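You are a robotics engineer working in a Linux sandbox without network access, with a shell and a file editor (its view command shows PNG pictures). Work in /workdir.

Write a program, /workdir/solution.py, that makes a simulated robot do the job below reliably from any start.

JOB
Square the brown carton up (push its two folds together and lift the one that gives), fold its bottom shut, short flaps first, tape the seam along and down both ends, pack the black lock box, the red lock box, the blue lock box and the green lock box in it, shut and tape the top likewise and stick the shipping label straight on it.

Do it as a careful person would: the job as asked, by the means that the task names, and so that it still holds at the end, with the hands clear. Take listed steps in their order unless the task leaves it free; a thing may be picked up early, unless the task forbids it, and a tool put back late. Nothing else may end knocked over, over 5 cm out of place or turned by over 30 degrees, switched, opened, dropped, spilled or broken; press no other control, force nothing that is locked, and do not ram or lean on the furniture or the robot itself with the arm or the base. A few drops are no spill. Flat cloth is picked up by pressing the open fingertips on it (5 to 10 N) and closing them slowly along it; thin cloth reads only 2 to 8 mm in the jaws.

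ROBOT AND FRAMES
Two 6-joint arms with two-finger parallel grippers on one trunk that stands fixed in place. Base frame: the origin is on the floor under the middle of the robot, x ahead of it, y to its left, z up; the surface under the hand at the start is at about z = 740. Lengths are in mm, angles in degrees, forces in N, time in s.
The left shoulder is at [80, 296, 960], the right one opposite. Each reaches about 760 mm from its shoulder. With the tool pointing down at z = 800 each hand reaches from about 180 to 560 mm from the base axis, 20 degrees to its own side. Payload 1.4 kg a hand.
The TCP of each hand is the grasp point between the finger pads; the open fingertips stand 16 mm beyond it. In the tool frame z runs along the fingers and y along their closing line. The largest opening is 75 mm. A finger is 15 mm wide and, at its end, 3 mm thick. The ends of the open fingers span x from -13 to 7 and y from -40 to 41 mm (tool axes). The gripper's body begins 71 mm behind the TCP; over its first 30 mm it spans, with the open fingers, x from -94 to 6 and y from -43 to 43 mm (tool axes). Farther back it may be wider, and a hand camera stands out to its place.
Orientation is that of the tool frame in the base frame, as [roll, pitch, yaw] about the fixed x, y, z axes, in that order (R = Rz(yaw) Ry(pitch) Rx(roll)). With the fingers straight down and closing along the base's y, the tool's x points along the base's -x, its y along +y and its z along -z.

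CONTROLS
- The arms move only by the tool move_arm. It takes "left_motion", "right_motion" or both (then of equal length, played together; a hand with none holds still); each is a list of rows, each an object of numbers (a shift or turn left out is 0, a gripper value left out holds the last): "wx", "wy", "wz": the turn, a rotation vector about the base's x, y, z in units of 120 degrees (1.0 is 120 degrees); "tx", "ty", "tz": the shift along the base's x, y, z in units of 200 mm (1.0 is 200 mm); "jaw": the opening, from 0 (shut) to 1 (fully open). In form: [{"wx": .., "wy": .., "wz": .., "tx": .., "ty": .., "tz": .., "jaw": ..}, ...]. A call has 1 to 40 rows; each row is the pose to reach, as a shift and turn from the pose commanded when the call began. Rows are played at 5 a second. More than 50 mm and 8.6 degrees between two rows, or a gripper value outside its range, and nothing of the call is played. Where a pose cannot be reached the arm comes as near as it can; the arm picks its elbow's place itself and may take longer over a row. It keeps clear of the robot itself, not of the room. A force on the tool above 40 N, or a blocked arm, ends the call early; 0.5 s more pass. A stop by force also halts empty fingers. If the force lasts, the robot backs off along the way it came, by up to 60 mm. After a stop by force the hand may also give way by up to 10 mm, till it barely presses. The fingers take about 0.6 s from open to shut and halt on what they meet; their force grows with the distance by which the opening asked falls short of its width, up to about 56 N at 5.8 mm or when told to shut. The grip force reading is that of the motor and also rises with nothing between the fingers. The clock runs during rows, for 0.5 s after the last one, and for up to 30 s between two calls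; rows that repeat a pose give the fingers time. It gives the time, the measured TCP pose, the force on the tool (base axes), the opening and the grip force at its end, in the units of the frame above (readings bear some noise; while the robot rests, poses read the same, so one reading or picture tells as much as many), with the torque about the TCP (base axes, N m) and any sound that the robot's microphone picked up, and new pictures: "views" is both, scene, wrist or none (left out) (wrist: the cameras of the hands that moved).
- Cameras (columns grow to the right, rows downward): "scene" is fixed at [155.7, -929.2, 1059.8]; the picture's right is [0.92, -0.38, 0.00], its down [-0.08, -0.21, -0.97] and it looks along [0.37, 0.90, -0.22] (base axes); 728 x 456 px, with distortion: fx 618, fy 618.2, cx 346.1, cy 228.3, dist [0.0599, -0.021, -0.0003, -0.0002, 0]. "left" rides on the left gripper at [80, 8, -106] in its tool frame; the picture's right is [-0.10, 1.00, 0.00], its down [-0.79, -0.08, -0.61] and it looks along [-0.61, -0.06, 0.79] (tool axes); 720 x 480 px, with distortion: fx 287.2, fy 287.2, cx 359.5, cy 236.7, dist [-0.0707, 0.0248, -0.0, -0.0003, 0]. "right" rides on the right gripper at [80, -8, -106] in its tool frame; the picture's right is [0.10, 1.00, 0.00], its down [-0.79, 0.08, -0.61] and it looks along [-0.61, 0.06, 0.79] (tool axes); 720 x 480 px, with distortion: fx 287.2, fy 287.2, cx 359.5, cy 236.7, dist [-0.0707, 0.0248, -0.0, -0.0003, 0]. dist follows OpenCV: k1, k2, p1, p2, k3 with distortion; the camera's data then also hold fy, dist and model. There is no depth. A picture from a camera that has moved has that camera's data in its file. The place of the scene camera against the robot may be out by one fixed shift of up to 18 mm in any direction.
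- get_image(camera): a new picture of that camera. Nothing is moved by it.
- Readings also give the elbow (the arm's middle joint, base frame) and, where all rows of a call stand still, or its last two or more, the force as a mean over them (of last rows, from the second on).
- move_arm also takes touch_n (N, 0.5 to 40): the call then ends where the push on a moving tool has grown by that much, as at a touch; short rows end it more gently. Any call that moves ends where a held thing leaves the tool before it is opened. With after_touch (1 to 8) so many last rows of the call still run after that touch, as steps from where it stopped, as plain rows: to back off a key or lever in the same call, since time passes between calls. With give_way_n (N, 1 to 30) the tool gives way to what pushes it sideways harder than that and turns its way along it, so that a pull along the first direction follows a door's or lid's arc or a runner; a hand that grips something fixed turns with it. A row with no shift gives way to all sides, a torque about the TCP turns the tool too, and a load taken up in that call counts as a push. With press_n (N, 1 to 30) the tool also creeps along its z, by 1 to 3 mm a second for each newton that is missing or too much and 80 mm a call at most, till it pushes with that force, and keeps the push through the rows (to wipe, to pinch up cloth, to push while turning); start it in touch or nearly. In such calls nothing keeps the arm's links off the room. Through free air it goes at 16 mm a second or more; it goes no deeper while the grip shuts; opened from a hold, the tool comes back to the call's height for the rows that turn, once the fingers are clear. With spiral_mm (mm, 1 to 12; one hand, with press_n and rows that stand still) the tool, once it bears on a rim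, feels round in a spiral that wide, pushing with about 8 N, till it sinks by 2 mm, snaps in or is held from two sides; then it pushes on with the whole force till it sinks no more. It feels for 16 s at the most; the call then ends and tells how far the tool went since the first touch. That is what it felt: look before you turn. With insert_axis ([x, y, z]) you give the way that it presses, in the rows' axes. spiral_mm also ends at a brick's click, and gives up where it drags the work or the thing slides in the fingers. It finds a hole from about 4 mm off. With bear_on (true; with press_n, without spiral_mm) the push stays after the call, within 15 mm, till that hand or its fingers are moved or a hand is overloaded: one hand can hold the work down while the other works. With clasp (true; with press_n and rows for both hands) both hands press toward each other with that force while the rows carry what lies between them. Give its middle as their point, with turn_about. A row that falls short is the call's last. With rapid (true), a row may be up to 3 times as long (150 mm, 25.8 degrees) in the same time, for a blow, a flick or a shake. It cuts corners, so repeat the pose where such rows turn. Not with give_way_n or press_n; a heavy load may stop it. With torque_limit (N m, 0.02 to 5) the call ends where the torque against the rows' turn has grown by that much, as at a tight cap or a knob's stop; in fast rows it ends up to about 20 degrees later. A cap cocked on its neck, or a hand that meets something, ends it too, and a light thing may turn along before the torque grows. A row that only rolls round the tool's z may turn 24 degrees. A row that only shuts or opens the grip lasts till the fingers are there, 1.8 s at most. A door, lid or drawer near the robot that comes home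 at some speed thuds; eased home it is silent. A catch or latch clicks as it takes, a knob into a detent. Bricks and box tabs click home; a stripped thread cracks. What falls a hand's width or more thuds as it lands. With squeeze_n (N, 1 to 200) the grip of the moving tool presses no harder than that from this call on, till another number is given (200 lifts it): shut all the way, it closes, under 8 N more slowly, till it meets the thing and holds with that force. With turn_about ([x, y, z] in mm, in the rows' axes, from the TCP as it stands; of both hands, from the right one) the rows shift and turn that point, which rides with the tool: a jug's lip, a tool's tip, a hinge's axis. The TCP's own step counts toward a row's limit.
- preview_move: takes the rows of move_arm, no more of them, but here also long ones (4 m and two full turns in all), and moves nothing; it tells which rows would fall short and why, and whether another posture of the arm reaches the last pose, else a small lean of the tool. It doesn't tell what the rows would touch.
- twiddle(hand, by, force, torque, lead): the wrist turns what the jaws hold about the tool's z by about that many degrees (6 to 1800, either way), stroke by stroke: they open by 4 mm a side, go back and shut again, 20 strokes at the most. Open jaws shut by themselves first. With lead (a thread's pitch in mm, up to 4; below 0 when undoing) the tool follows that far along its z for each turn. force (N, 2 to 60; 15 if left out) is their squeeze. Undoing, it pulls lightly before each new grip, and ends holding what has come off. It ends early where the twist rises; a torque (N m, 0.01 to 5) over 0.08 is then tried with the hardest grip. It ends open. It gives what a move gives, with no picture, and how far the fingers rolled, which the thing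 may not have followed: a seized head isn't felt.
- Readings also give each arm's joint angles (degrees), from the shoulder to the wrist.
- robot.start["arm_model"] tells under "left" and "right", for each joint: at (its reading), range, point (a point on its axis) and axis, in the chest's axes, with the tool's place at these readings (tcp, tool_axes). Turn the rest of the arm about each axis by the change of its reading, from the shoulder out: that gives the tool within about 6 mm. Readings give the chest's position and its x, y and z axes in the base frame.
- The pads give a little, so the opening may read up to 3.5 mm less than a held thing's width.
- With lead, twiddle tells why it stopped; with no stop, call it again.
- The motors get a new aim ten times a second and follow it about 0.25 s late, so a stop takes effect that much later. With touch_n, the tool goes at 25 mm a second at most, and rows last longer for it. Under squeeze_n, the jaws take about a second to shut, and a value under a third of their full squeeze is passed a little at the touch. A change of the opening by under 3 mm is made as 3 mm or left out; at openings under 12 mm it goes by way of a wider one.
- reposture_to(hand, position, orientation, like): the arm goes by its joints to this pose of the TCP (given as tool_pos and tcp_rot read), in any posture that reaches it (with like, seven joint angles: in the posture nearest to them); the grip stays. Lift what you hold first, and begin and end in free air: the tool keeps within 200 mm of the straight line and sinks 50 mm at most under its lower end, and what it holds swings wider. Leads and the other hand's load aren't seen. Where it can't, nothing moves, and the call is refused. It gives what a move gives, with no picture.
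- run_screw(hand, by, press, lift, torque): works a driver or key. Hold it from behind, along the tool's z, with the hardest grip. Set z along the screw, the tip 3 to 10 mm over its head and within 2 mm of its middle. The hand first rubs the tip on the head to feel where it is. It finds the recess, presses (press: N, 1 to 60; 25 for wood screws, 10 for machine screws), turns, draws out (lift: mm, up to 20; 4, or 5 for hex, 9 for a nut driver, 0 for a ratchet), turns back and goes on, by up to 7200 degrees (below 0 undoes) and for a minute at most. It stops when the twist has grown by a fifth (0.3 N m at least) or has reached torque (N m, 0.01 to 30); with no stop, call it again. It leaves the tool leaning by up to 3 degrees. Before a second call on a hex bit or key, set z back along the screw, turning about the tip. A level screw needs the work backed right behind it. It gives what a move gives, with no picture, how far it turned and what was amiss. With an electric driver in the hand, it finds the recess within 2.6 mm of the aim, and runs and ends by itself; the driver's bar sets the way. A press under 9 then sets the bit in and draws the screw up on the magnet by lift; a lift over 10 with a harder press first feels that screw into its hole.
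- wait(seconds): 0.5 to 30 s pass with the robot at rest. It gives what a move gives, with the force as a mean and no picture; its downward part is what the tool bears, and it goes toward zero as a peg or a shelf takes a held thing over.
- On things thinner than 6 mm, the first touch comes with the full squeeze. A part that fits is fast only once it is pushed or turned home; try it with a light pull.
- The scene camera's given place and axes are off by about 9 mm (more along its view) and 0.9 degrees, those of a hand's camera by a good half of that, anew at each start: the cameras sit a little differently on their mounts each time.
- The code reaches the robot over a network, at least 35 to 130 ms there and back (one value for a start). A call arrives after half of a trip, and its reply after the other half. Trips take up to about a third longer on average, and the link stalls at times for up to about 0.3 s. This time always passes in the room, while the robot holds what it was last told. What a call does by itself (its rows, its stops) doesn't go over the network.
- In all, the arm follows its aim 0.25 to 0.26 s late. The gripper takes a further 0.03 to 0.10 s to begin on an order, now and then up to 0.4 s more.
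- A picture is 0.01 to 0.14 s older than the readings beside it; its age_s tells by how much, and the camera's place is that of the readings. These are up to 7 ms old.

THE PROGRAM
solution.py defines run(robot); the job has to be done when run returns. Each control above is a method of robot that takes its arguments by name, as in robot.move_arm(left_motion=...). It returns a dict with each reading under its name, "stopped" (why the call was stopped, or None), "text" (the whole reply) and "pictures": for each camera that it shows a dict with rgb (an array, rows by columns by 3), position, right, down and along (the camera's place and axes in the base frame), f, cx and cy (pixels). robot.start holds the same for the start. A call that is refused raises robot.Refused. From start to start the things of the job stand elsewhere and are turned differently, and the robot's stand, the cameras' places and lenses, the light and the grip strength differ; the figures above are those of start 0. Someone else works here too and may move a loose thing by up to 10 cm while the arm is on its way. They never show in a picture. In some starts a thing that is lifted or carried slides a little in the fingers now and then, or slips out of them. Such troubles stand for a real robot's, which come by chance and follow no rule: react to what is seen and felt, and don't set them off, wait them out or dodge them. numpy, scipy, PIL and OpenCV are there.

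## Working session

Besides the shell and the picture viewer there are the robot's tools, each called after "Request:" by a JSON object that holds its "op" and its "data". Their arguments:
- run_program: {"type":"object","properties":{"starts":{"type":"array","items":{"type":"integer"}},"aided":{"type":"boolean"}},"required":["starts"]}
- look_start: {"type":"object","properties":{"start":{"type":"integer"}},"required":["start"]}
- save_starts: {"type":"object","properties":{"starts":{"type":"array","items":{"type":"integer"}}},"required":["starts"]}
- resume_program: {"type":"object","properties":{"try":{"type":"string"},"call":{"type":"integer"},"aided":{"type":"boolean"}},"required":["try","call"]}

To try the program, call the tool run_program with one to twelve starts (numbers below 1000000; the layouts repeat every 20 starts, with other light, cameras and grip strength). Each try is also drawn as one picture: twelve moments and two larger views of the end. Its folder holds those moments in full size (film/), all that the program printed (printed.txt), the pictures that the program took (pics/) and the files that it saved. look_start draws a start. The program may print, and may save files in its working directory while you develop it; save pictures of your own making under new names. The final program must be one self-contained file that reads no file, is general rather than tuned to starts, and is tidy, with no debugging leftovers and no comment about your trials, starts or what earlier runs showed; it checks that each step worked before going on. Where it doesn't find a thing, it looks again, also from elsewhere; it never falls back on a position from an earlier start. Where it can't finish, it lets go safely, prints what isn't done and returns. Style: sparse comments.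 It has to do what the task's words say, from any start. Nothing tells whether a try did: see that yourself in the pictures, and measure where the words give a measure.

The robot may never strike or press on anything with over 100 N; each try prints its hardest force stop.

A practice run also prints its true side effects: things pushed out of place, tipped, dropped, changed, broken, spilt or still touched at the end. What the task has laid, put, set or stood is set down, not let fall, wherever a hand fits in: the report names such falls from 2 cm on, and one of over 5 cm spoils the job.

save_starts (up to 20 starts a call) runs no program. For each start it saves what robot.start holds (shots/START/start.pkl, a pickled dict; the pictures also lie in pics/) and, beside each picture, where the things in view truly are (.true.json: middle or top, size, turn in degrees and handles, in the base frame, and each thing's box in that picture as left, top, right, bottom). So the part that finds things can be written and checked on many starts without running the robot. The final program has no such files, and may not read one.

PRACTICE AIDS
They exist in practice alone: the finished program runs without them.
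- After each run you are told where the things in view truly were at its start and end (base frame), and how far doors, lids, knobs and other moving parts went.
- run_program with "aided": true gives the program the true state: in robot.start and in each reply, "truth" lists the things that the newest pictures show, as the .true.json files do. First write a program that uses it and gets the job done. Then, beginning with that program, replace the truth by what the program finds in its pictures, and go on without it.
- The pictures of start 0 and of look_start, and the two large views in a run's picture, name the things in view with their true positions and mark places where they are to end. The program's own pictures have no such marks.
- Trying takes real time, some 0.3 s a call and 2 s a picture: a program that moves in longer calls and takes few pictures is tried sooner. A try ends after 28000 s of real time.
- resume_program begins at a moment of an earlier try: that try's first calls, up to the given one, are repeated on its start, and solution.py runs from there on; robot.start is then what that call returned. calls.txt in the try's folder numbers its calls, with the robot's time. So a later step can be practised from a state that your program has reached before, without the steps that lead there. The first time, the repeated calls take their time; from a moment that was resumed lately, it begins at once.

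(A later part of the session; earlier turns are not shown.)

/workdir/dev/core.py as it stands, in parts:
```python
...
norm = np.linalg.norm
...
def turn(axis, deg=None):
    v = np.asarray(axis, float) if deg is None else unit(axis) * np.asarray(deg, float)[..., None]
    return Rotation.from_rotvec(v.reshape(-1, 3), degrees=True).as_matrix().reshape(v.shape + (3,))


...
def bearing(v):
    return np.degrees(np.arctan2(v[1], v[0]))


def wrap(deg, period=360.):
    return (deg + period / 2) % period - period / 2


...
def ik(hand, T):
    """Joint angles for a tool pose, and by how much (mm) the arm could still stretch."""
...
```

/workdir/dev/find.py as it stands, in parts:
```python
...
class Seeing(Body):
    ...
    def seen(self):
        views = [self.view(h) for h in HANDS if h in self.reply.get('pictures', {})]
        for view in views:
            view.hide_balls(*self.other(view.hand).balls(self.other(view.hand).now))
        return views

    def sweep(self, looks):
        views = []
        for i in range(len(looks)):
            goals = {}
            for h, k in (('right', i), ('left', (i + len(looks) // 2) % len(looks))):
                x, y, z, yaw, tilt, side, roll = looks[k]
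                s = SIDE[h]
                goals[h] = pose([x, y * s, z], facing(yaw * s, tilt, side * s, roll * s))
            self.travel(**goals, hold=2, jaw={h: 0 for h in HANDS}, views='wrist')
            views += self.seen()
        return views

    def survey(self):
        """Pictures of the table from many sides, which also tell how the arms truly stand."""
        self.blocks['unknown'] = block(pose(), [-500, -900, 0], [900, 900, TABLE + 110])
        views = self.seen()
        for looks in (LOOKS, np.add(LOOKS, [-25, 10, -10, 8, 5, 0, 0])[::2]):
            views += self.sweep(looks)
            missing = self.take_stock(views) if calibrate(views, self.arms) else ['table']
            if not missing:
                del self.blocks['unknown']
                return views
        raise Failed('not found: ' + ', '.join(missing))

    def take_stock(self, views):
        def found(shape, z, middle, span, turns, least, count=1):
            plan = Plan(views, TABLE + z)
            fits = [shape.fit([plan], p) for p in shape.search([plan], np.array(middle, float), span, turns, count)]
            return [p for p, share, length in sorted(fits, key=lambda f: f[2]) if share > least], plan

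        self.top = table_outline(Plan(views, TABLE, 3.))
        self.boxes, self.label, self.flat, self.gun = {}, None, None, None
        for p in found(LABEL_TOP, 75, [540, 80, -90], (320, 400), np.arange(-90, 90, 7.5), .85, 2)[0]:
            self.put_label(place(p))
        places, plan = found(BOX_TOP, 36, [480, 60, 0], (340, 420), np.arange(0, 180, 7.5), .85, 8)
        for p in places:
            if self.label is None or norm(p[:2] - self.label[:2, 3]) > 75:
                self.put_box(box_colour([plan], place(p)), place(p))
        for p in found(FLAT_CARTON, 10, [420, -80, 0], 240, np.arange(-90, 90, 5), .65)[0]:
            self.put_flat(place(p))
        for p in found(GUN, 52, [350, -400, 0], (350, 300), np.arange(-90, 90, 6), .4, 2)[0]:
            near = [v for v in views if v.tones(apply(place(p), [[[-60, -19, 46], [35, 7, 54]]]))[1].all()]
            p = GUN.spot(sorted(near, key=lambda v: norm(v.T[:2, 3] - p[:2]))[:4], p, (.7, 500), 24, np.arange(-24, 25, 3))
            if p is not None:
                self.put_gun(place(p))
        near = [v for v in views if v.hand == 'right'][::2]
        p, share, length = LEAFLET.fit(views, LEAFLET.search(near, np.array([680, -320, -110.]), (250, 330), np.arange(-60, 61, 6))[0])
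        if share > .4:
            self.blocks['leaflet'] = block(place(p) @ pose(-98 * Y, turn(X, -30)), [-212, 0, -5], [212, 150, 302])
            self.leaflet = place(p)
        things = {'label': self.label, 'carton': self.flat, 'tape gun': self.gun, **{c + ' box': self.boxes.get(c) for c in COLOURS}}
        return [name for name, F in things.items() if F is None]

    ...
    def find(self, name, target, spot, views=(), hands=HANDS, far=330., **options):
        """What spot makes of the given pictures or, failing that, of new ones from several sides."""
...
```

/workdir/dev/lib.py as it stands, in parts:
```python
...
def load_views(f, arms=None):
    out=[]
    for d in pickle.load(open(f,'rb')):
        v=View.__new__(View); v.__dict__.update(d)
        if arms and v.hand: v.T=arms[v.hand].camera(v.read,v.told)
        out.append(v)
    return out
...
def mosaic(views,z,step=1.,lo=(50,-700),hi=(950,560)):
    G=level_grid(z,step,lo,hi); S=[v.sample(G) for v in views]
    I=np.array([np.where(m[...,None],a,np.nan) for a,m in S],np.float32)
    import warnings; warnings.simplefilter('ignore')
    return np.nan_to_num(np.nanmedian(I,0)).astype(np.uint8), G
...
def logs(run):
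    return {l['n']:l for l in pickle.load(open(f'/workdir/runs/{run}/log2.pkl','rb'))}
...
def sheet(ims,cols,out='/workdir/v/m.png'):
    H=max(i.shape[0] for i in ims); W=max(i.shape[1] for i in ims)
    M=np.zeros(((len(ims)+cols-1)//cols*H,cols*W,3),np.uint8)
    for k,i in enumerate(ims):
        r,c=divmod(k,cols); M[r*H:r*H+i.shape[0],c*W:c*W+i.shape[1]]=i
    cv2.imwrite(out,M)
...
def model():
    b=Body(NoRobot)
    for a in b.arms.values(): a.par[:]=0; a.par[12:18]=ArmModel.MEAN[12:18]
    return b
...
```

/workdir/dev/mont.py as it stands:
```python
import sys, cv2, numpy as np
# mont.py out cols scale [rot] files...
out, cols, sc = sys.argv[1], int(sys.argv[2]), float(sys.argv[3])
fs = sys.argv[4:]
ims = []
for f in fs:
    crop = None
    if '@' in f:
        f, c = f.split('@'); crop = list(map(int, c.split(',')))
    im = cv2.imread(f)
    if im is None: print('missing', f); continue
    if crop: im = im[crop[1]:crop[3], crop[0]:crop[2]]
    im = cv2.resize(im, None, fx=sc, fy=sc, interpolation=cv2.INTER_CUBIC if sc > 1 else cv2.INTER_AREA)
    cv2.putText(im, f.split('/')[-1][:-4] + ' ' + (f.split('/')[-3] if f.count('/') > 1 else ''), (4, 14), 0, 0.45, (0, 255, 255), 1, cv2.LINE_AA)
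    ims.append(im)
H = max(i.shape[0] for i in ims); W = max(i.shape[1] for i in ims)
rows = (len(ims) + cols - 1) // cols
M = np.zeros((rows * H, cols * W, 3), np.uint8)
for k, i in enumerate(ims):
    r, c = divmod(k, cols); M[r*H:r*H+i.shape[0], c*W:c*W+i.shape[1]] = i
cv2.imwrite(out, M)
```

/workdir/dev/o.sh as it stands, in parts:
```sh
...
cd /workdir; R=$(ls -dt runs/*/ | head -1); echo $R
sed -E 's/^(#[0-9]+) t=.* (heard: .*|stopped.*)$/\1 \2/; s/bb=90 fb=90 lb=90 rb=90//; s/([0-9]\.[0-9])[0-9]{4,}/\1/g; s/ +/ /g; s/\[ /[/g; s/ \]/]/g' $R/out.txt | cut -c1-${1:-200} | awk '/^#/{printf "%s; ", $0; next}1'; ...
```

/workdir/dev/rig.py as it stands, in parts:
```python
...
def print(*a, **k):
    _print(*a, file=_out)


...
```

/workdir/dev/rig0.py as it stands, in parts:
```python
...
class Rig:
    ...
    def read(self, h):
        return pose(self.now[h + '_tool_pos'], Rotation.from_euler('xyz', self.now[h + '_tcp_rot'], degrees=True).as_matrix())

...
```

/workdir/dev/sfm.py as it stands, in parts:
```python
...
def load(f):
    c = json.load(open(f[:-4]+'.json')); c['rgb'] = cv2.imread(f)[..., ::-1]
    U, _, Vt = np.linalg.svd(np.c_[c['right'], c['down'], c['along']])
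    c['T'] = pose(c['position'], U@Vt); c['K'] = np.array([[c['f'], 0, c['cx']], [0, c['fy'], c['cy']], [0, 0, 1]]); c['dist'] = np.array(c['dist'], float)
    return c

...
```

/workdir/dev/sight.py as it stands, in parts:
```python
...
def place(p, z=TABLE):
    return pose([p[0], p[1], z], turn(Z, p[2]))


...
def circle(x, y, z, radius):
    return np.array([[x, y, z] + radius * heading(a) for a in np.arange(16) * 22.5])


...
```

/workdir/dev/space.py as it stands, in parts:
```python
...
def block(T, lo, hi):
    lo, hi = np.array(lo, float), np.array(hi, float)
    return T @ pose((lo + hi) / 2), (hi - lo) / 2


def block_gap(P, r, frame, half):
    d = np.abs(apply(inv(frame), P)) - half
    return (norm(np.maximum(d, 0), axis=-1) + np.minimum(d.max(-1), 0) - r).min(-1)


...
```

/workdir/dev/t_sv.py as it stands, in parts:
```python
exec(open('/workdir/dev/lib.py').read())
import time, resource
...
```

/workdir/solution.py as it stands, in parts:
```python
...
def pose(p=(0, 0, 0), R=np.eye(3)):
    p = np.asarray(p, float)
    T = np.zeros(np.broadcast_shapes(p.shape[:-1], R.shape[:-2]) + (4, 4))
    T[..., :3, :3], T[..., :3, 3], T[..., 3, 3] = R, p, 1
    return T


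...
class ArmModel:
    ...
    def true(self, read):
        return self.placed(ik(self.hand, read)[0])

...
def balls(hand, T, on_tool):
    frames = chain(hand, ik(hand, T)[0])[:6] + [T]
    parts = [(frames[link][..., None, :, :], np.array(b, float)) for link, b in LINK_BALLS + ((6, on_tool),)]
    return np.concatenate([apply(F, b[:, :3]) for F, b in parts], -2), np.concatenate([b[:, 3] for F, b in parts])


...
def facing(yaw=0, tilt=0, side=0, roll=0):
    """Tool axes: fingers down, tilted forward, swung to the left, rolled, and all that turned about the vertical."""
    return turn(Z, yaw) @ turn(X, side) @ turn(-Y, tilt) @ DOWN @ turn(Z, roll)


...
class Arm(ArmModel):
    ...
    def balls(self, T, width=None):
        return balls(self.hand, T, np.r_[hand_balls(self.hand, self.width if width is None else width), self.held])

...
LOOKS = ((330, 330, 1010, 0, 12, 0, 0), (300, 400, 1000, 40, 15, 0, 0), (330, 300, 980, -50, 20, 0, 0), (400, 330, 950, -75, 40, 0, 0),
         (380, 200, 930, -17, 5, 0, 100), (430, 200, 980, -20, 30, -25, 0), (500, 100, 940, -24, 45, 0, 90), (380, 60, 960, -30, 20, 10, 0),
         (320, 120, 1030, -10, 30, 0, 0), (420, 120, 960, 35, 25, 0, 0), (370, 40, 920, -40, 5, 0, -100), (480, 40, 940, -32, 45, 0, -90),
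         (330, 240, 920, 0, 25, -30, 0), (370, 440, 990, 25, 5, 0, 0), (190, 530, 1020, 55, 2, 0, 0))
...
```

View /workdir/v/m.png

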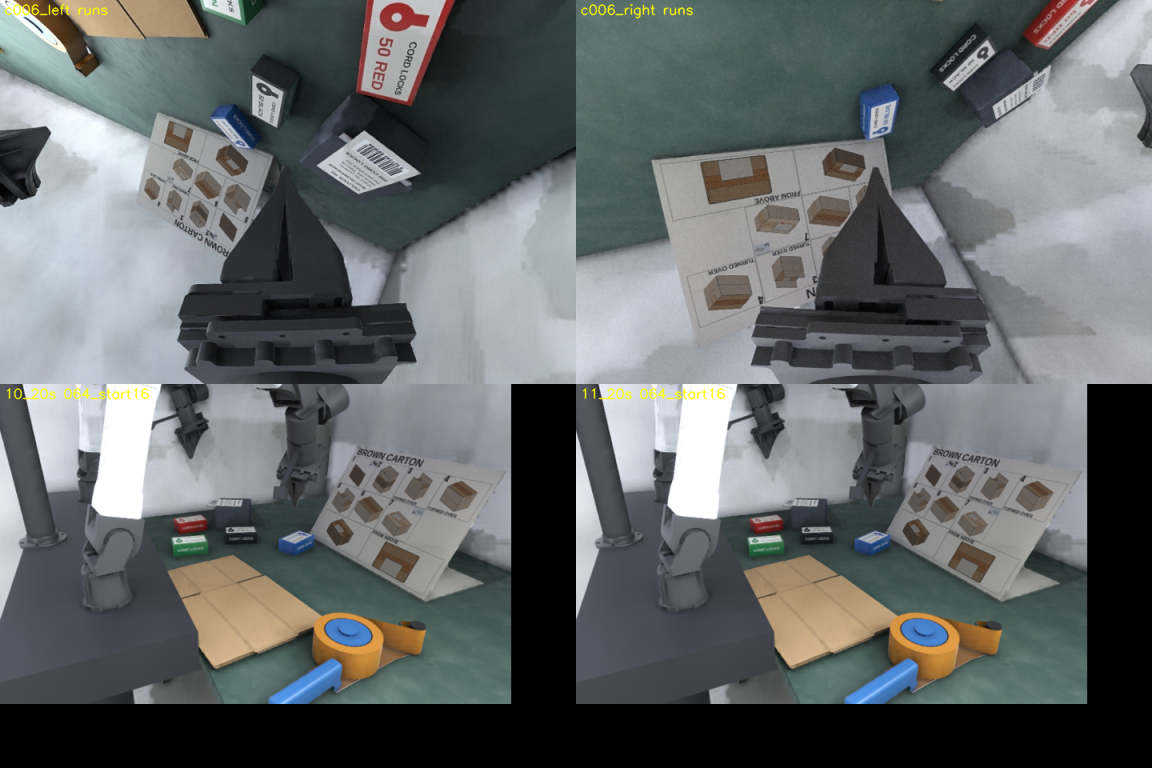

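```bash
cd /workdir; cat dev/t_sv.py; cat > /tmp/t1.py <<'E'
exec(open('/workdir/dev/lib.py').read())
import glob
ims=[]
for r in sorted(glob.glob('/workdir/runs/06[23]_start*/views.pkl')):
    d=os.path.dirname(r)
    V=load_views(r)
    M,G=mosaic(V,740,3.,(-100,-900),(1100,700))
    st=pickle.load(open(d+'/stock.pkl','rb'))
    top=st['top'] if isinstance(st,dict) else None
    im=M[...,::-1].copy()
    im=(255*(im/255.)**.6).astype(np.uint8)
    if top is not None:
        u=((top[:,0]-[-100,700])/[3,-3]).astype(np.int32); cv2.polylines(im,[u],True,(0,255,255),1)
        print(d[-8:], cv2.approxPolyDP(top,15,True)[:,0].round().tolist())
    for p in ((60,300),(60,-300)): cv2.circle(im,(int((p[0]+100)/3),int((700-p[1])/3)),15,(0,0,255),1)
    cv2.putText(im,d[-7:],(5,20),0,.6,(0,0,255),2)
    ims.append(im); del V
sheet(ims,4)
E
python3 /tmp/t1.py
```

```text
exec(open('/workdir/dev/lib.py').read())
import time, resource
for run in sys.argv[1:]:
    V=load_views(f'/workdir/runs/{run}/views.pkl'); S=pickle.load(open(f'/workdir/runs/{run}/seen.pkl','rb'))
    b=job(); t0=time.time(); calibrate(V,b.arms); t1=time.time(); m=b.take_stock(V)
    o=[]
    for n,F,a in [(c+' lock box',B,0) for c,B in b.boxes.items()]+[('shipping label',b.label,0),('brown carton',b.flat,90),('blue tape gun',b.gun,0)]:
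        if n in S and F is not None: e=placing(F)-np.r_[S[n]['centre'][:2],S[n]['yaw']+a]; o.append(np.r_[e[:2],wrap(e[2],180)].round())
    print(run,m,*o,f'{t1-t0:.0f} {time.time()-t1:.0f}s',resource.getrusage(0).ru_maxrss//1000,b.on_table(apply(b.flat,[[-114,10,0],[-114,95,0],[0,0,0]])))
2_start0 [[898.0, 490.0], [241.0, 481.0], [253.0, -797.0], [898.0, -797.0]]
3_start1 [[898.0, 520.0], [193.0, 520.0], [193.0, -797.0], [898.0, -797.0]]
_start11 [[622.0, 349.0], [586.0, 343.0], [133.0, -143.0], [85.0, -680.0], [100.0, -797.0], [358.0, -797.0], [898.0, -302.0], [898.0, 73.0]]
_start16 [[898.0, 433.0], [199.0, 439.0], [184.0, -797.0], [898.0, -797.0]]
_start18 [[898.0, 439.0], [292.0, 433.0], [292.0, -797.0], [898.0, -797.0]]
_start19 [[631.0, 343.0], [562.0, 319.0], [286.0, 16.0], [124.0, -386.0], [64.0, -677.0], [73.0, -797.0], [319.0, -797.0], [898.0, -491.0], [898.0, 70.0]]
3_start5 [[895.0, 490.0], [286.0, 478.0], [298.0, -797.0], [898.0, -797.0]]
3_start8 [[898.0, 436.0], [244.0, 433.0], [241.0, -797.0], [898.0, -797.0]]
```

View /workdir/v/m.png

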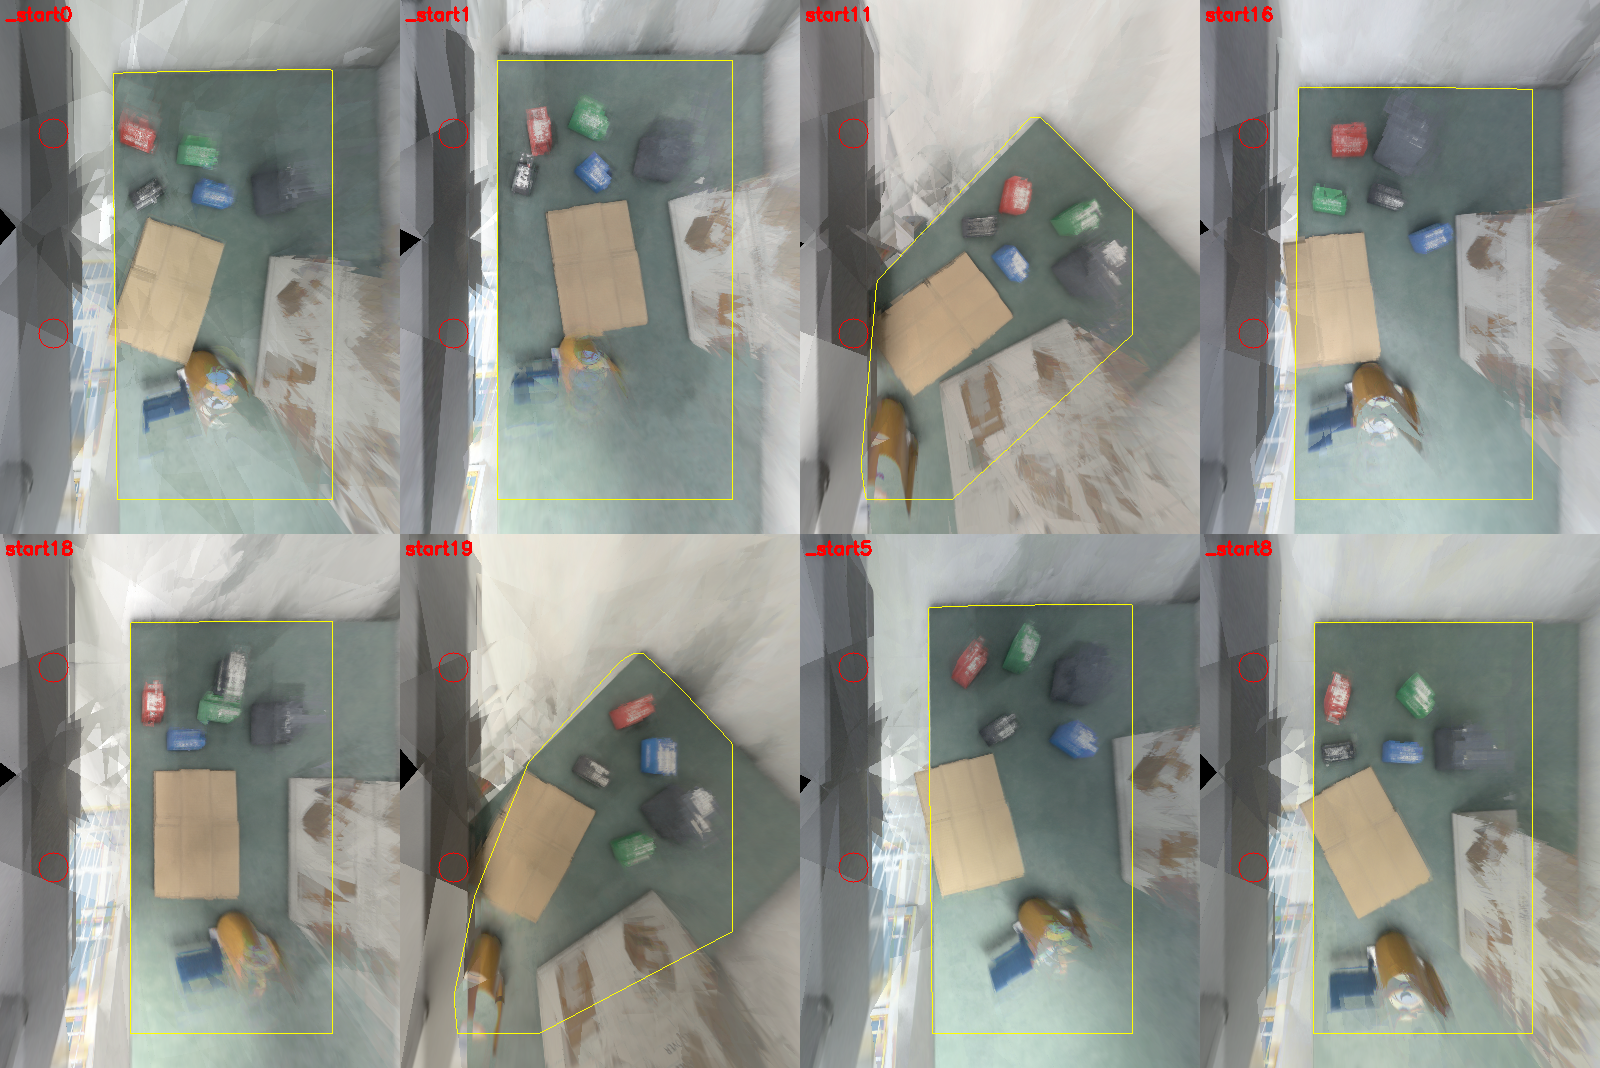

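```bash
cd /workdir; python3 dev/mont.py v/m.png 3 0.7 runs/064_start11/c007_left.png runs/064_start11/c006_left.png runs/064_start11/film/11* runs/064_start5/c007_left.png runs/064_start0/c008_left.png runs/064_start0/c007_left.png; cat > /tmp/t1.py <<'E'
exec(open('/workdir/dev/lib.py').read())
for s in (11,5,0,16):
    L=logs(f'064_start{s}'); n=max(L)
    for k in (n-1,n):
        r=L[k]['reply']; print(s,k,r['left_tool_pos'],r['left_tcp_rot'],r['left_joint angles'],r['left_elbow'],r['left_contact_force'],r['left_torque'], L[k]['arms']['left']['q'])
E
python3 /tmp/t1.py
```

```text
11 6 [329.9, 240.0, 917.0] [-147.4, 20.9, -166.7] [-5.9, -9.9, 0.0, 134.4, 30.5, 60.3, 7.9] [34.9, 297.0, 1219.9] [1.7, -0.6, -0.4] [0.08, -0.03, 0.08] [ -5.8  -9.8 134.   30.4  60.3   7.8]
11 7 [371.5, 432.7, 990.7] [-179.2, 5.5, -155.3] [-23.6, 19.6, 0.0, 78.4, 76.5, 89.3, 1.1] [158.8, 343.0, 1209.0] [4.6, 1.5, 2.8] [-0.09, 0.07, 0.02] [-24.2  20.8  77.3  77.   90.4   0.8]
5 6 [331.8, 237.4, 919.5] [-147.0, 21.2, -166.9] [-5.6, -9.8, 0.0, 133.9, 30.4, 60.0, 8.1] [35.1, 297.9, 1220.0] [3.6, -0.5, -0.3] [0.04, -0.04, 0.06] [ -5.8  -9.8 134.   30.4  60.3   7.8]
5 7 [374.4, 425.7, 985.8] [-178.7, 6.2, -156.1] [-22.5, 18.7, 0.0, 80.7, 74.4, 88.8, 1.3] [155.9, 340.0, 1210.1] [-2.2, -1.1, 0.2] [-0.05, 0.07, 0.02] [-24.2  20.8  77.3  77.   90.4   0.8]
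0 7 [363.3, 434.3, 989.4] [179.7, 3.7, -155.6] [-23.8, 19.8, 0.0, 78.6, 77.9, 90.4, 0.6] [159.8, 343.9, 1207.9] [-6.8, -6.3, -3.3] [-0.14, 0.04, 0.04] [-24.2  20.8  77.3  77.   90.4   0.8]
0 8 [355.3, 434.7, 989.7] [179.4, 3.5, -156.3] [-24.1, 18.2, 0.0, 80.6, 77.7, 90.6, -0.4] [154.1, 341.8, 1210.9] [0.6, -2.3, -0.7] [-0.01, -0.03, -0.01] [-59.2   6.8  87.9  83.2  90.6  -4.3]
16 6 [332.1, 237.5, 918.8] [-147.5, 21.5, -166.7] [-5.2, -10.1, 0.0, 134.3, 29.9, 60.8, 8.6] [33.9, 297.8, 1220.0] [3.9, -1.0, 0.2] [0.04, -0.03, 0.09] [ -5.8  -9.8 134.   30.4  60.3   7.8]
16 7 [375.0, 357.0, 962.1] [-168.0, 11.7, -159.9] [-16.5, 8.5, 0.0, 99.5, 59.7, 78.7, 3.5] [115.9, 317.1, 1221.0] [1.1, 0.0, 0.9] [0.01, 0.02, -0.03] [-24.2  20.8  77.3  77.   90.4   0.8]
```

View /workdir/v/m.png

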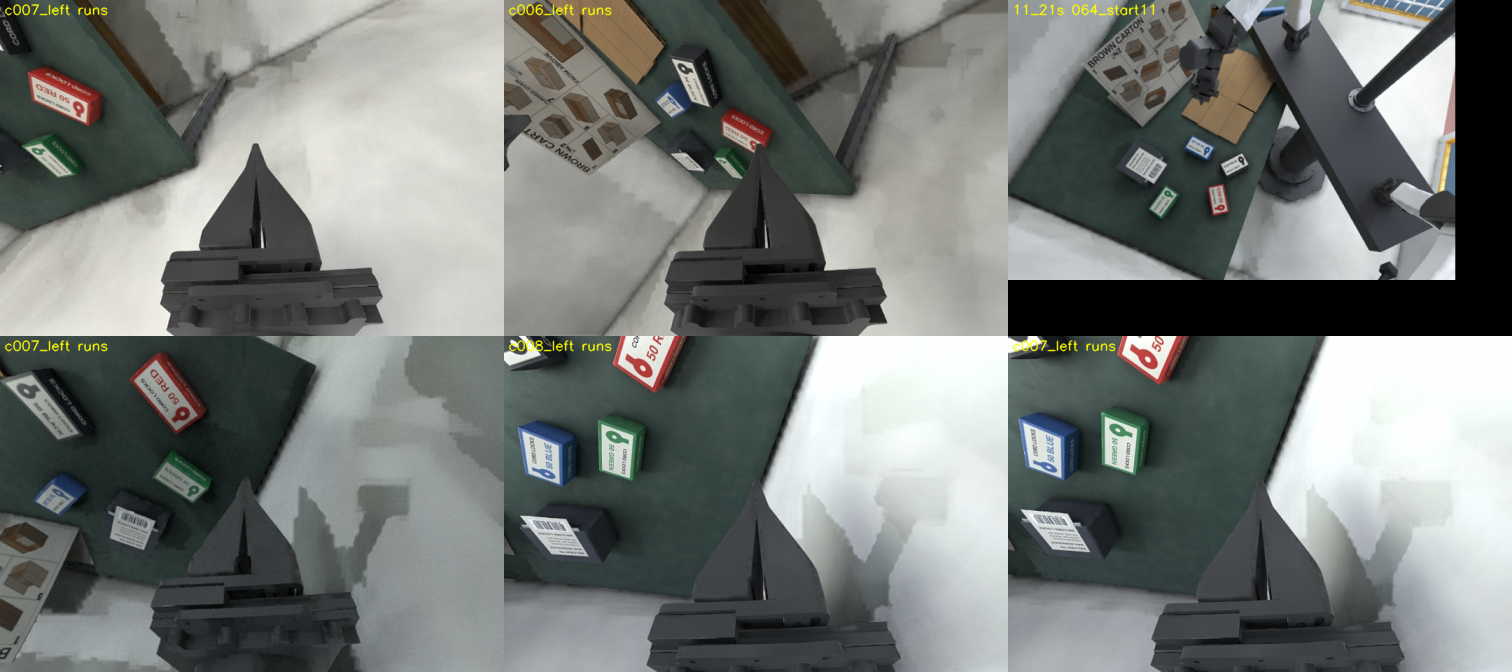

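```bash
cd /workdir; grep -n -A4 "^LOOKS" runs/063_start16/solution.py; cat runs/063_start16/out.txt | cut -c1-200 | head; cat > /tmp/t1.py <<'E'
exec(open('/workdir/dev/lib.py').read())
b=model()
for k,(x,y,z,yaw,tilt,side,roll) in enumerate(LOOKS):
    T=pose([x,y,z],facing(yaw,tilt,side,roll)); P,r=b.left.balls(T,0)
    print(k,(P[:,1]+r).max().round(),((P[:,0]+P[:,1])+r*1.414).max().round())
for s in (11,5,0,16,8,2):
    L=logs(f'064_start{s}'); n=max(L); P,r=b.left.balls(b.left.true(L[n]['arms']['left']['read']),0)
    print(s,(P[:,1]+r).max().round(),((P[:,0]+P[:,1])+r*1.414).max().round())
L=pickle.load(open('/workdir/dev/layouts.pkl','rb')); print(type(L), len(L)); 
for s in range(20):
    st=pickle.load(open(f'/workdir/shots/{s}/start.pkl','rb')); print(s, st['left_tool_pos'], st['right_tool_pos'], np.round(st['pictures']['scene']['position']), np.round(st['pictures']['scene']['along'],2).tolist())
E
python3 /tmp/t1.py
```

```text
697:LOOKS = ((330, 330, 1010, 0, 12, 0, 0), (300, 400, 1000, 40, 15, 0, 0), (330, 300, 980, -50, 20, 0, 0), (400, 330, 950, -75, 40, 0, 0),
698-         (380, 200, 930, -17, 5, 0, 100), (430, 200, 980, -20, 30, -25, 0), (500, 100, 940, -24, 45, 0, 90), (380, 60, 960, -30, 20, 10, 0),
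699-         (320, 120, 1030, -10, 30, 0, 0), (420, 120, 960, 35, 25, 0, 0), (370, 40, 920, -40, 5, 0, -100), (480, 40, 940, -32, 45, 0, -90),
700-         (330, 240, 920, 0, 25, -30, 0))
701-
resumed 0 0.0
0.893758836598667 806 [152. 200. 108. 108. 150.  57. 287.  94. 294.  61. 171. 118. 162. 176. 258.  66. 303. 263. 202. 197. 196. 134.  89. 130. 131.  75. 188.  55.] ['black lock box', 'blue lock box', 
0 375.0 792.0
1 476.0 837.0
2 420.0 751.0
3 490.0 918.0
4 329.0 725.0
5 340.0 800.0
6 322.0 707.0
7 312.0 496.0
8 346.0 522.0
9 318.0 638.0
10 315.0 552.0
11 325.0 648.0
12 369.0 741.0
13 517.0 990.0
14 656.0 918.0
11 510.0 984.0
5 502.0 977.0
0 512.0 976.0
16 449.0 900.0
8 446.0 900.0
2 459.0 917.0
<class 'list'> 20
0 [317.3, 235.6, 955.3] [316.6, -99.3, 961.7] [ 156. -929. 1060.] [0.37, 0.9, -0.22]
1 [280.2, 278.0, 955.0] [273.6, -33.4, 985.0] [  244. -1197.  1106.] [0.23, 0.96, -0.17]
2 [296.4, 160.0, 980.7] [267.8, -65.0, 1006.5] [ 196. -896. 1187.] [0.31, 0.88, -0.37]
3 [301.7, 254.7, 955.8] [272.5, -37.9, 955.8] [ 312. -890. 1196.] [0.27, 0.9, -0.35]
4 [314.3, 241.7, 1006.2] [272.4, -42.7, 955.9] [ 220. -915. 1123.] [0.29, 0.91, -0.31]
5 [288.3, 172.3, 1001.9] [267.4, -43.2, 955.7] [ -30. -662. 1205.] [0.56, 0.71, -0.44]
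6 [309.0, 124.6, 956.4] [312.5, -100.8, 957.1] [ 202. -982. 1096.] [0.31, 0.92, -0.25]
7 [368.8, 248.3, 956.3] [308.6, -126.9, 956.3] [ -19. -774. 1177.] [0.55, 0.76, -0.34]
8 [316.2, 113.9, 955.8] [314.8, -108.6, 956.2] [  88. -943. 1200.] [0.38, 0.84, -0.38]
9 [310.9, 130.4, 956.0] [322.9, -91.3, 955.8] [ 133. -910. 1088.] [0.45, 0.84, -0.3]
10 [302.1, 257.9, 955.3] [327.0, -76.8, 956.4] [ 223. -868. 1050.] [0.33, 0.92, -0.23]
11 [280.0, 430.0, 953.0] [297.7, -151.1, 1006.8] [ 573.  210. 1736.] [-0.12, -0.28, -0.95]
12 [284.7, 277.2, 982.7] [270.2, -32.3, 956.6] [ 115. -705. 1292.] [0.45, 0.73, -0.51]
13 [302.5, 139.4, 1009.2] [315.3, -110.4, 989.7] [ 202. -940. 1208.] [0.36, 0.85, -0.38]
14 [295.3, 156.8, 1009.2] [316.8, -104.0, 978.6] [  132. -1121.  1391.] [0.22, 0.87, -0.45]
15 [381.7, 192.8, 956.5] [269.2, -62.6, 981.8] [ 388. -876. 1191.] [0.15, 0.9, -0.4]
16 [353.0, 179.3, 955.6] [324.6, -79.2, 956.7] [  79. -812. 1152.] [0.36, 0.85, -0.39]
17 [360.8, 169.4, 956.2] [317.7, -100.6, 956.6] [ -99. -728. 1201.] [0.56, 0.74, -0.39]
18 [340.7, 204.2, 956.0] [310.1, -119.5, 956.5] [ 230. -912. 1112.] [0.31, 0.91, -0.29]
19 [319.3, 103.8, 955.6] [325.2, -224.2, 992.2] [ 528.  346. 2090.] [-0.07, -0.33, -0.94]
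```

```bash
cd /workdir; cat > /tmp/t1.py <<'E'
exec(open('/workdir/dev/lib.py').read())
b=model()
for run in ('063_start16','063_start8','063_start18','063_start5','063_start11','063_start19'):
    L=logs(run); o=[]
    for n,l in L.items():
        a=l['arms']['left']; P,r=b.left.balls(b.left.true(a['read']),0)
        if (P[:,1]+r).max()>410: o.append((n,int((P[:,1]+r).max()),int(((P[:,0]+P[:,1])+r*1.414).max()),(ik('left',a['read'])[0]-a['q']).round().tolist(),l['reply']['left_contact_force']))
    print(run,*o,sep='\n  ')
E
python3 /tmp/t1.py
```

```text
063_start16
  (9, 454, 830, [3.0, -0.0, -0.0, -2.0, -5.0, -3.0], [7.3, -11.2, 3.4])
  (10, 419, 753, [0.0, 0.0, 0.0, -0.0, 0.0, 0.0], [0.2, 0.9, 1.6])
  (11, 457, 894, [3.0, -2.0, -1.0, 5.0, -6.0, 2.0], [-5.5, -14.7, 4.1])
063_start8
  (9, 454, 830, [3.0, -0.0, -0.0, -1.0, -4.0, -3.0], [8.0, -12.0, 2.1])
  (10, 420, 756, [-0.0, 0.0, -0.0, 0.0, 0.0, -0.0], [0.3, 1.0, 3.3])
  (11, 457, 893, [3.0, -2.0, -0.0, 4.0, -6.0, 3.0], [-5.4, -14.3, 5.0])
063_start18
  (9, 456, 832, [3.0, 0.0, -0.0, -1.0, -4.0, -3.0], [8.0, -10.2, 3.1])
  (10, 419, 752, [0.0, -0.0, 0.0, -0.0, 0.0, 0.0], [-1.8, -0.5, 2.1])
  (11, 460, 896, [2.0, -2.0, 0.0, 4.0, -6.0, 2.0], [-4.8, -14.2, 4.3])
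063_start5
  (9, 474, 840, [0.0, 0.0, -0.0, 0.0, -0.0, -0.0], [3.2, 0.7, 3.0])
  (10, 419, 753, [0.0, 0.0, 0.0, 0.0, 0.0, 0.0], [0.4, 1.2, 2.4])
  (11, 489, 919, [0.0, -0.0, 0.0, -0.0, -0.0, -0.0], [-3.8, -3.7, -1.9])
063_start11
  (9, 474, 838, [0.0, -0.0, 0.0, 0.0, -0.0, -0.0], [3.3, 0.2, 2.0])
  (10, 420, 755, [-0.0, 0.0, 0.0, -0.0, 0.0, 0.0], [0.0, 1.1, 1.8])
  (11, 491, 921, [-0.0, 0.0, -0.0, 0.0, 0.0, -0.0], [-4.6, -3.1, -1.4])
063_start19
  (9, 476, 841, [-0.0, 0.0, -0.0, 0.0, 0.0, -0.0], [2.0, 0.5, 2.0])
  (10, 419, 753, [0.0, 0.0, 0.0, -0.0, 0.0, 0.0], [0.6, -0.1, 2.5])
  (11, 489, 918, [0.0, -0.0, 0.0, -0.0, 0.0, 0.0], [-4.1, -3.5, -2.2])
```

```bash
cd /workdir; python3 - <<'E'
import re
p='dev/find.py'; s=open(p).read()
s=s.replace("""                goals[h] = pose([x, y * s, z], facing(yaw * s, tilt, side * s, roll * s))
""","""                T = pose([60, 300 * s, 0], turn(Z, -s * np.arange(0, 81, 4))) @ pose([x - 60, (y - 300) * s, z], facing(yaw * s, tilt, side * s, roll * s))
                goals[h] = T[np.argmax(block_gap(*self.arms[h].balls(T, 0), *self.blocks['wall']) > 5)]
""")
s=s.replace("""        views = self.seen()
        for looks in""","""        self.blocks['wall'] = block(pose(), [-500, 410, 0], [1500, 900, 2000])
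        views = self.seen()
        for looks in""")
s=s.replace("""        self.boxes, self.label, self.flat, self.gun = {}, None, None, None
""","""        corners = cv2.approxPolyDP(self.top, 15, True)[:, 0].astype(float)
        for a, b in zip(corners, np.roll(corners, -1, 0)):
            if norm(b - a) > 200 and abs(wrap(bearing(b - a) - 160)) < 45:
                self.blocks['wall'] = block(place([*a, bearing(b - a)]), [-1500, -500, 0], [1500, -8, 2000])
        self.boxes, self.label, self.flat, self.gun = {}, None, None, None
""")
open(p,'w').write(s)
E
cat > /tmp/t1.py <<'E'
exec(open('/workdir/dev/lib.py').read())
for r in sorted(glob.glob('/workdir/runs/06[23]_start*/stock.pkl')):
    top=pickle.load(open(r,'rb'))['top']
    corners = cv2.approxPolyDP(top, 15, True)[:, 0].astype(float)
    print(r[14:26],[(a.tolist(),round(bearing(b-a))) for a, b in zip(corners, np.roll(corners, -1, 0)) if norm(b - a) > 200 and abs(wrap(bearing(b - a) - 160)) < 45])
E
python3 /tmp/t1.py; grep -h "foot\|turned\|let go" -B1 runs/051_start0/out.txt | cut -c1-250 | head -12; cat runs/055_start0/out.txt | grep -v "^#" | sed -E 's/bb=90 fb=90 lb=90 rb=90//; s/ +/ /g' | cut -c1-200
```

```text
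062_start0/s [([898.0, 490.0], -179)]
063_start1/s [([898.0, 520.0], 180)]
063_start11/ [([898.0, 73.0], 135)]
063_start16/ [([898.0, 433.0], 180)]
063_start18/ [([898.0, 439.0], -179)]
063_start19/ [([898.0, 70.0], 134)]
063_start5/s [([895.0, 490.0], -179)]
063_start8/s [([898.0, 436.0], -180)]
42.948719006545005 0 [ 1 80 80 90] [-20 -90   0 -10]
     50 foot [-0.1 -0.5 -3.6] K [ 423.2 -143.5  861.3] yaw -146.1 bb=-3 lb=97 rb=100 rw=88
     53 turned K [ 422.7 -143.5  861.6] yaw -146.2 fb=50 lb=88 rb=86 rw=88
--
     62 90 [-1.9  0.8 -1.9] [ 0.4  0.7 -7.8] K [ 432.4 -139.5  861.3] yaw -144.5 bb=90 fb=28 ft=3 lb=90 rb=90 rw=88
     65 let go K [ 432.4 -139.5  861.3] yaw -144.5 bb=90 fb=28 ft=3 lb=90 rb=90 rw=88
resumed 85 209.2
 87 -138 -65 0 F [-0.4 0.1 0.1] err [ 6.5 2.1 -3.5] bias [0. 0. 0.] trim [-3.9 -1.2 2.1] K [ 430.4 -140. 861.4] yaw -144.0 bb=90 fb=90 rb=90 rw=88
 88 -127 -65 0 F [ 1.3 -0.2 -0.7] err [ 0. 0.6 -1.1] bias [-0.2 0. 0. ] trim [-3.9 -1.6 2.8] K [ 430.4 -140. 861.4] yaw -144.0 bb=90 fb=90 rb=90 rw=88
 89 -125 -65 0 F [ 4. -0.1 0.3] err [ 0. 0.5 -1.3] bias [-4.2 0. 0. ] trim [-3.9 -1.9 3.6] K [ 430.5 -139.9 861.5] yaw -144.0 bb=90 fb=90 rb=90 rw=88
 90 -125 -45 0 F [3.6 0.5 1.2] err [ 0. 1. -1.9] bias [-3.5 0. 0. ] trim [-3.9 -2.5 4.7] K [ 429.9 -138.9 862.5] yaw -143.9 bb=90 fb=90 rb=90 rw=88
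 91 -125 -45 0 F [ 4.7 -0.5 0. ] err [0. 1.6 1.7] bias [-2.7 0. 0. ] trim [-3.9 -3.4 3.7] K [ 428.8 -137.2 864.1] yaw -144.0 bb=90 fb=90 rb=90 rw=88
 92 -125 -25 0 F [ 4.6 -0.4 0.5] err [ 0. 2.8 -1.8] bias [0.3 0. 0. ] trim [-3.9 -5.1 4.7] K [ 427.2 -135.2 866.3] yaw -144.0 z [-0.03, 0.04, 1.0] bb=90 fb=90 rb=90 rw=88
 93 -125 -25 0 F [ 5.7 -1. -0.8] err [ 0. -0.1 2.2] bias [3.5 0. 0. ] trim [-3.9 -5. 3.4] K [ 426.3 -131.8 868.3] yaw -143.5 z [-0.04, 0.06, 1.0] bb=90 fb=90 rb=90 rw=88
 94 -125 -4 0 F [ 5.5 -0.4 0. ] err [ 0. -0.6 -1.3] bias [6.9 0. 0. ] trim [-3.9 -4.6 4.2] K [ 425. -129.9 870. ] yaw -143.5 z [-0.05, 0.07, 1.0] bb=90 fb=90 rb=90 rw=88
 95 -126 -2 1 F [0.1 0. 0.4] err [-4.3 -1.7 1.1] bias [6.9 0. 0. ] trim [-1.3 -3.6 3.6] K [ 431.4 -138.5 861.4] yaw -143.6 bb=90 fb=90 rb=90 rw=88
 96 -122 19 2 F [-0.2 0.5 1.4] err [ 1.3 -2.1 -1.6] bias [6.9 0. 0. ] trim [-2.1 -2.4 4.5] K [ 431.4 -138.5 861.4] yaw -143.6 bb=90 fb=90 rb=90 rw=88
 97 -98 19 4 F [-0.4 -0.6 -0.9] err [ 2.7 -0.5 2.3] bias [6.9 0. 0. ] trim [-3.8 -2.1 3.2] K [ 431.4 -138.5 861.4] yaw -143.6 bb=90 fb=90 rb=90 rw=88
 98 -96 13 5 F [-0.3 -0.7 -2.3] err [1.4 2.6 0. ] bias [ 6.9 0. -1.1] trim [-4.6 -3.6 3.2] K [ 431.4 -138.5 861.4] yaw -143.6 bb=90 fb=90 rb=90 rw=88
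 99 -96 12 5.329411764705882 F [-0.2 -0.3 -6.1] err [ 0.3 -0.6 0. ] bias [6.9 0. 0.3] trim [-4.8 -3.2 3.2] K [ 431.4 -138.4 861.4] yaw -143.5 bb=90 fb=90 rb=90 rw=88
 100 -75 12 7.0588235294117645 F [ 0.4 0.4 -5. ] err [-10.1 -2.7 0. ] bias [6.9 0. 0.2] trim [ 1.2 -1.6 3.2] K [ 431.4 -138.4 861.4] yaw -143.5 bb=90 fb=90 rb=90 rw=88
 101 -50 12 9.117647058823529 F [ 0.6 0.3 -5. ] err [-5.9 -0.2 0. ] bias [6.9 0. 0.3] trim [ 4.8 -1.5 3.2] K [ 431.4 -138.3 861.4] yaw -143.5 bb=90 fb=90 rb=90 rw=88
 102 -20 12 11.588235294117647 F [ 0.4 0.4 -5. ] err [2. 0.1 0. ] bias [6.9 0. 0.4] trim [ 3.6 -1.6 3.2] K [ 431.4 -138.3 861.4] yaw -143.5 bb=90 fb=90 rb=90 rw=88
steady 8.506648115406875 9.0 65 250 60 180
 106 steady [ 1.1 -1.2 -15.9] [ 64.6 -51.7 12.8] K [ 431.4 -138.5 861.4] yaw -143.6 bb=90 fb=90 rb=90 rw=88
 107 15 12 19.0 F [ 0.1 0.2 -5.3] err [4.5 2. 0. ] bias [6.9 0. 0.8] trim [ 0.9 -2.8 3.2] K [ 431.4 -138.3 861.6] yaw -143.5 bb=90 fb=90 rb=90 rw=88
 108 45 12 26.0 F [ 0.7 0.7 -4.7] err [-2.4 -0.1 0. ] bias [6.9 0. 1.1] trim [ 2.3 -2.7 3.2] K [ 431.4 -138.2 861.6] yaw -143.4 bb=90 fb=90 rb=90 rw=88
 109 75 12 33.0 F [ 0.4 0.5 -4.8] err [ 3.6 -3.1 0. ] bias [6.9 0. 0.7] trim [ 0.2 -0.9 3.2] K [ 431.4 -138.2 861.6] yaw -143.4 bb=90 fb=90 rb=90 rw=88
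 110 108 12 40.0 F [ 0.5 0.9 -0.4] err [19.2 2.6 0. ] bias [ 6.9 0. -24.2] trim [-11.3 -2.5 3.2] K [ 431.4 -138. 861.6] yaw -143.3 bb=90 fb=90 rb=90 rw=88
 111 113 14 42 F [-1.3 -0.2 0.7] err [ 5.7 -9.5 -1.6] bias [ 6.9 0. -24.2] trim [-14.7 3.2 4.1] K [ 431.4 -138. 861.6] yaw -143.3 bb=90 fb=90 rb=90 rw=88
 112 133 12 44 F [0. 0.4 0.7] err [-11.8 2.1 3.5] bias [ 6.9 0. -24.2] trim [-7.7 2. 2. ] K [ 431.4 -138. 861.6] yaw -143.3 bb=90 fb=90 rb=90 rw=88
 113 133 -6 46 F [0.8 0.9 0.6] err [-8.1 0.1 2.8] bias [ 6.9 0. -24.2] trim [-2.8 1.9 0.4] K [ 431.4 -138. 861.6] yaw -143.3 bb=90 fb=90 rb=90 rw=88
 114 126 -6 47 F [-0.2 1.3 0.9] err [ 0. -0.1 3.4] bias [ 1.9 0. -24.2] trim [-2.8 2. -1.7] K [ 431.4 -138. 861.6] yaw -143.3 bb=90 fb=90 rb=90 rw=88
 115 125 -6 47 F [-6. 0.9 -0.3] err [ 0. -2.7 0.4] bias [ 1.8 0. -24.2] trim [-2.8 3.6 -1.9] K [ 432.1 -138. 861.6] yaw -143.2 bb=90 fb=90 rb=90 rw=88
 116 125 -25 47 F [-6.4 0.6 -0.9] err [ 0. -1.6 4.4] bias [ 2.2 0. -24.2] trim [-2.8 4.6 -4.5] K [ 432.2 -138. 861.6] yaw -143.2 bb=90 fb=90 rb=90 rw=88
 117 125 -25 47 F [-4.9 1. -0.3] err [ 0. 0.3 -3.6] bias [ 1.8 0. -24.2] trim [-2.8 4.4 -2.4] K [ 432.2 -138. 861.6] yaw -143.2 bb=90 fb=90 rb=90 rw=88
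 118 125 -48 47 F [-5.4 0.6 -0.6] err [ 0. 0.7 -0.3] bias [ 2.1 0. -24.2] trim [-2.8 4. -2.2] K [ 432.3 -138. 861.6] yaw -143.3 bb=90 fb=90 rb=90 rw=88
 119 125 -48 47 F [-4.6 -0.2 -0.2] err [ 0. 3. -4.1] bias [ 2.1 0. -24.2] trim [-2.8 2.2 0.2] K [ 432.3 -138. 861.6] yaw -143.3 bb=90 fb=90 rb=90 rw=88
 120 125 -70 47 F [-4.7 -0.6 -0.5] err [0. 0.6 3.4] bias [ 1.9 0. -24.2] trim [-2.8 1.8 -1.8] K [ 432.3 -138. 861.6] yaw -143.3 bb=90 fb=90 rb=90 rw=88
 121 125 -70 41 F [-6.3 -1.4 -3.7] err [ 3.9 -5. 8. ] bias [ 1.9 0. -24.2] trim [-5.2 4.9 -6.6] K [ 435.2 -138.5 861.6] yaw -141.9 bb=90 fb=90 rb=90 rw=88
 122 126 -70 36 F [-7.8 -2.8 -7. ] err [ 8.4 -9.7 11.5] bias [ 1.9 0. -24.2] trim [-10.2 10.7 -13.5] K [ 438.8 -138.3 861.5] yaw -140.4 bb=90 fb=90 rb=90 rw=88
 123 128 -70 31 F [-8.4 -3.7 -9.6] err [ 12.7 -16.8 15.6] bias [ 1.9 0. -24.2] trim [-17.8 20. -20. ] K [ 440.9 -138. 861.4] yaw -139.2 bb=90 fb=90 rb=90 rw=88
 124 135 -70 31 F [-3.7 -1.5 -6.5] err [ 17.1 -14.6 5. ] bias [ 1.9 0. -24.2] trim [-20. 20. -20.] K [ 440.9 -138. 861.5] yaw -139.2 bb=90 fb=90 rb=90 rw=88
```

```bash
cd /workdir; cat dev/dry.py; cat dev/e31.py dev/e30.py dev/e29.py | head -70; grep -h " w [0-9]\.[0-9]" runs/04[0-9]_start0/out.txt runs/05[0-9]_start0/out.txt 2>/dev/null | grep -o " w [0-9]\.[0-9]" | sort | uniq -c
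```

```text
# dry run of an experiment against a perfect robot: prints reach failures
import os, sys
os.makedirs('/tmp/dry', exist_ok=True); os.chdir('/tmp/dry')
open('out.txt','w').close()
exec(open('/workdir/solution.py').read())
class Fake:
    Refused = Exception
    def __init__(s):
        src = SRC[0]; n = int(sys.argv[1])
        if os.path.exists(f'/workdir/runs/{src}/log2.pkl'):
            l = [l for l in pickle.load(open(f'/workdir/runs/{src}/log2.pkl','rb')) if l['n']==n][0]; s.start = dict(l['reply']); s.aim = {h: l['arms'][h]['aim'] for h in HANDS}
        else:
            l = [l for l in pickle.load(open(f'/workdir/runs/{src}/log.pkl','rb')) if l[0]==n][0]; s.start = dict(l[2]); s.aim = dict(l[1])
        s.r = dict(s.start)
    def move_arm(s, **a):
        r = dict(s.r); r.pop('pictures', None)
        for h in HANDS:
            if h+'_motion' in a:
                row = a[h+'_motion'][-1]; A = s.aim[h]
                s.aim[h] = pose(A[:3,3]+200*np.array([row['tx'],row['ty'],row['tz']]), turn(120*np.array([row['wx'],row['wy'],row['wz']]))@A[:3,:3])
                T = fk(h, G[0].arms[h].q)
                r[h+'_tool_pos'] = list(T[:3,3]); r[h+'_tcp_rot'] = list(Rotation.from_matrix(T[:3,:3]).as_euler('xyz', degrees=True))
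                n = len(a[h+'_motion'])
        r['time'] = round(r['time']+n*.2+.6,1); r['stopped']=None
        s.r = r
        return r
G=[None]
def _view(self, h):
    s = SIDE[h]; M = self.arms[h].read @ pose([80, 8 * s, -106], axes([-.61, -.06 * s, .79], x=[-.1 * s, 1, 0]))
    v = View({'right': M[:3,0], 'down': M[:3,1], 'along': M[:3,2], 'position': M[:3,3], 'rgb': np.zeros((480,720,3),np.uint8), 'f': 287., 'cx': 360., 'cy': 237.}, h, self.arms[h].read, self.arms[h].width)
    v.T = self.arms[h].camera(v.read, v.told)
    return v
Body.view = _view
g = G[0] = Rig(Fake()).resume(*SRC)
try: main(g)
except Failed as e: print('FAILED', e)
except Exception as e:
    import traceback; print(traceback.format_exc()[-600:])
L=open('out.txt').read().splitlines()
_print('\n'.join(l[:170] for l in (L if len(sys.argv)>2 else [l for l in L if not l.startswith(('#','     '))][-25:]+L[-2:])), flush=True)
os._exit(0)


SRC = ('055_start0', None)


def main(g):
    g.quiet = True
    g.park(*HANDS)
    g.locate()
    g.lay_down(carton_pose(455, -115, 39))
    g.end = 'top'
    g.park(*HANDS)


SRC = ('051_start0', None)


def main(g):
    g.quiet = True
    g.park('left')
    g.lay_gun(pose([400, -490, TABLE], turn(Z, 60)))
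    g.look('left', apply(g.seam, [113, 0, -20]), g.seam[:3, :3] @ [1, 0, .6], (120, 150, 190), 100)
    g.look('left', apply(g.seam, [113, 0, -20]), g.seam[:3, :3] @ [.3, 1, .3], (150, 190, 230), 100)
    g.look('right', apply(g.seam, [-113, 0, -10]), g.seam[:3, :3] @ [-1, 0.3, .7], (120, 150, 190), 100)
    g.look('right', apply(g.seam, [0, 0, 0]), Z, (190, 230), 100)


SRC = ('052_start0', None)


def main(g):
    g.quiet = True
    g.locate()
    g.tape()
    g.park('left')
    g.lay_gun(pose([400, -490, TABLE], turn(Z, 60)))
    g.look('left', apply(g.seam, [113, 0, -30]), g.seam[:3, :3] @ [1, 0, .5], (150, 190, 230), 100)
    g.look('left', apply(g.seam, [113, 0, -30]), g.seam[:3, :3] @ [.5, 1, .3], (150, 190, 230), 100)
    g.look('right', apply(g.seam, [-113, 0, -30]), g.seam[:3, :3] @ [-1, 0.3, .5], (150, 190, 230), 100)
    g.look('right', apply(g.seam, [0, 0, 0]), Z, (190, 230), 100)
     32  w 0.0
```

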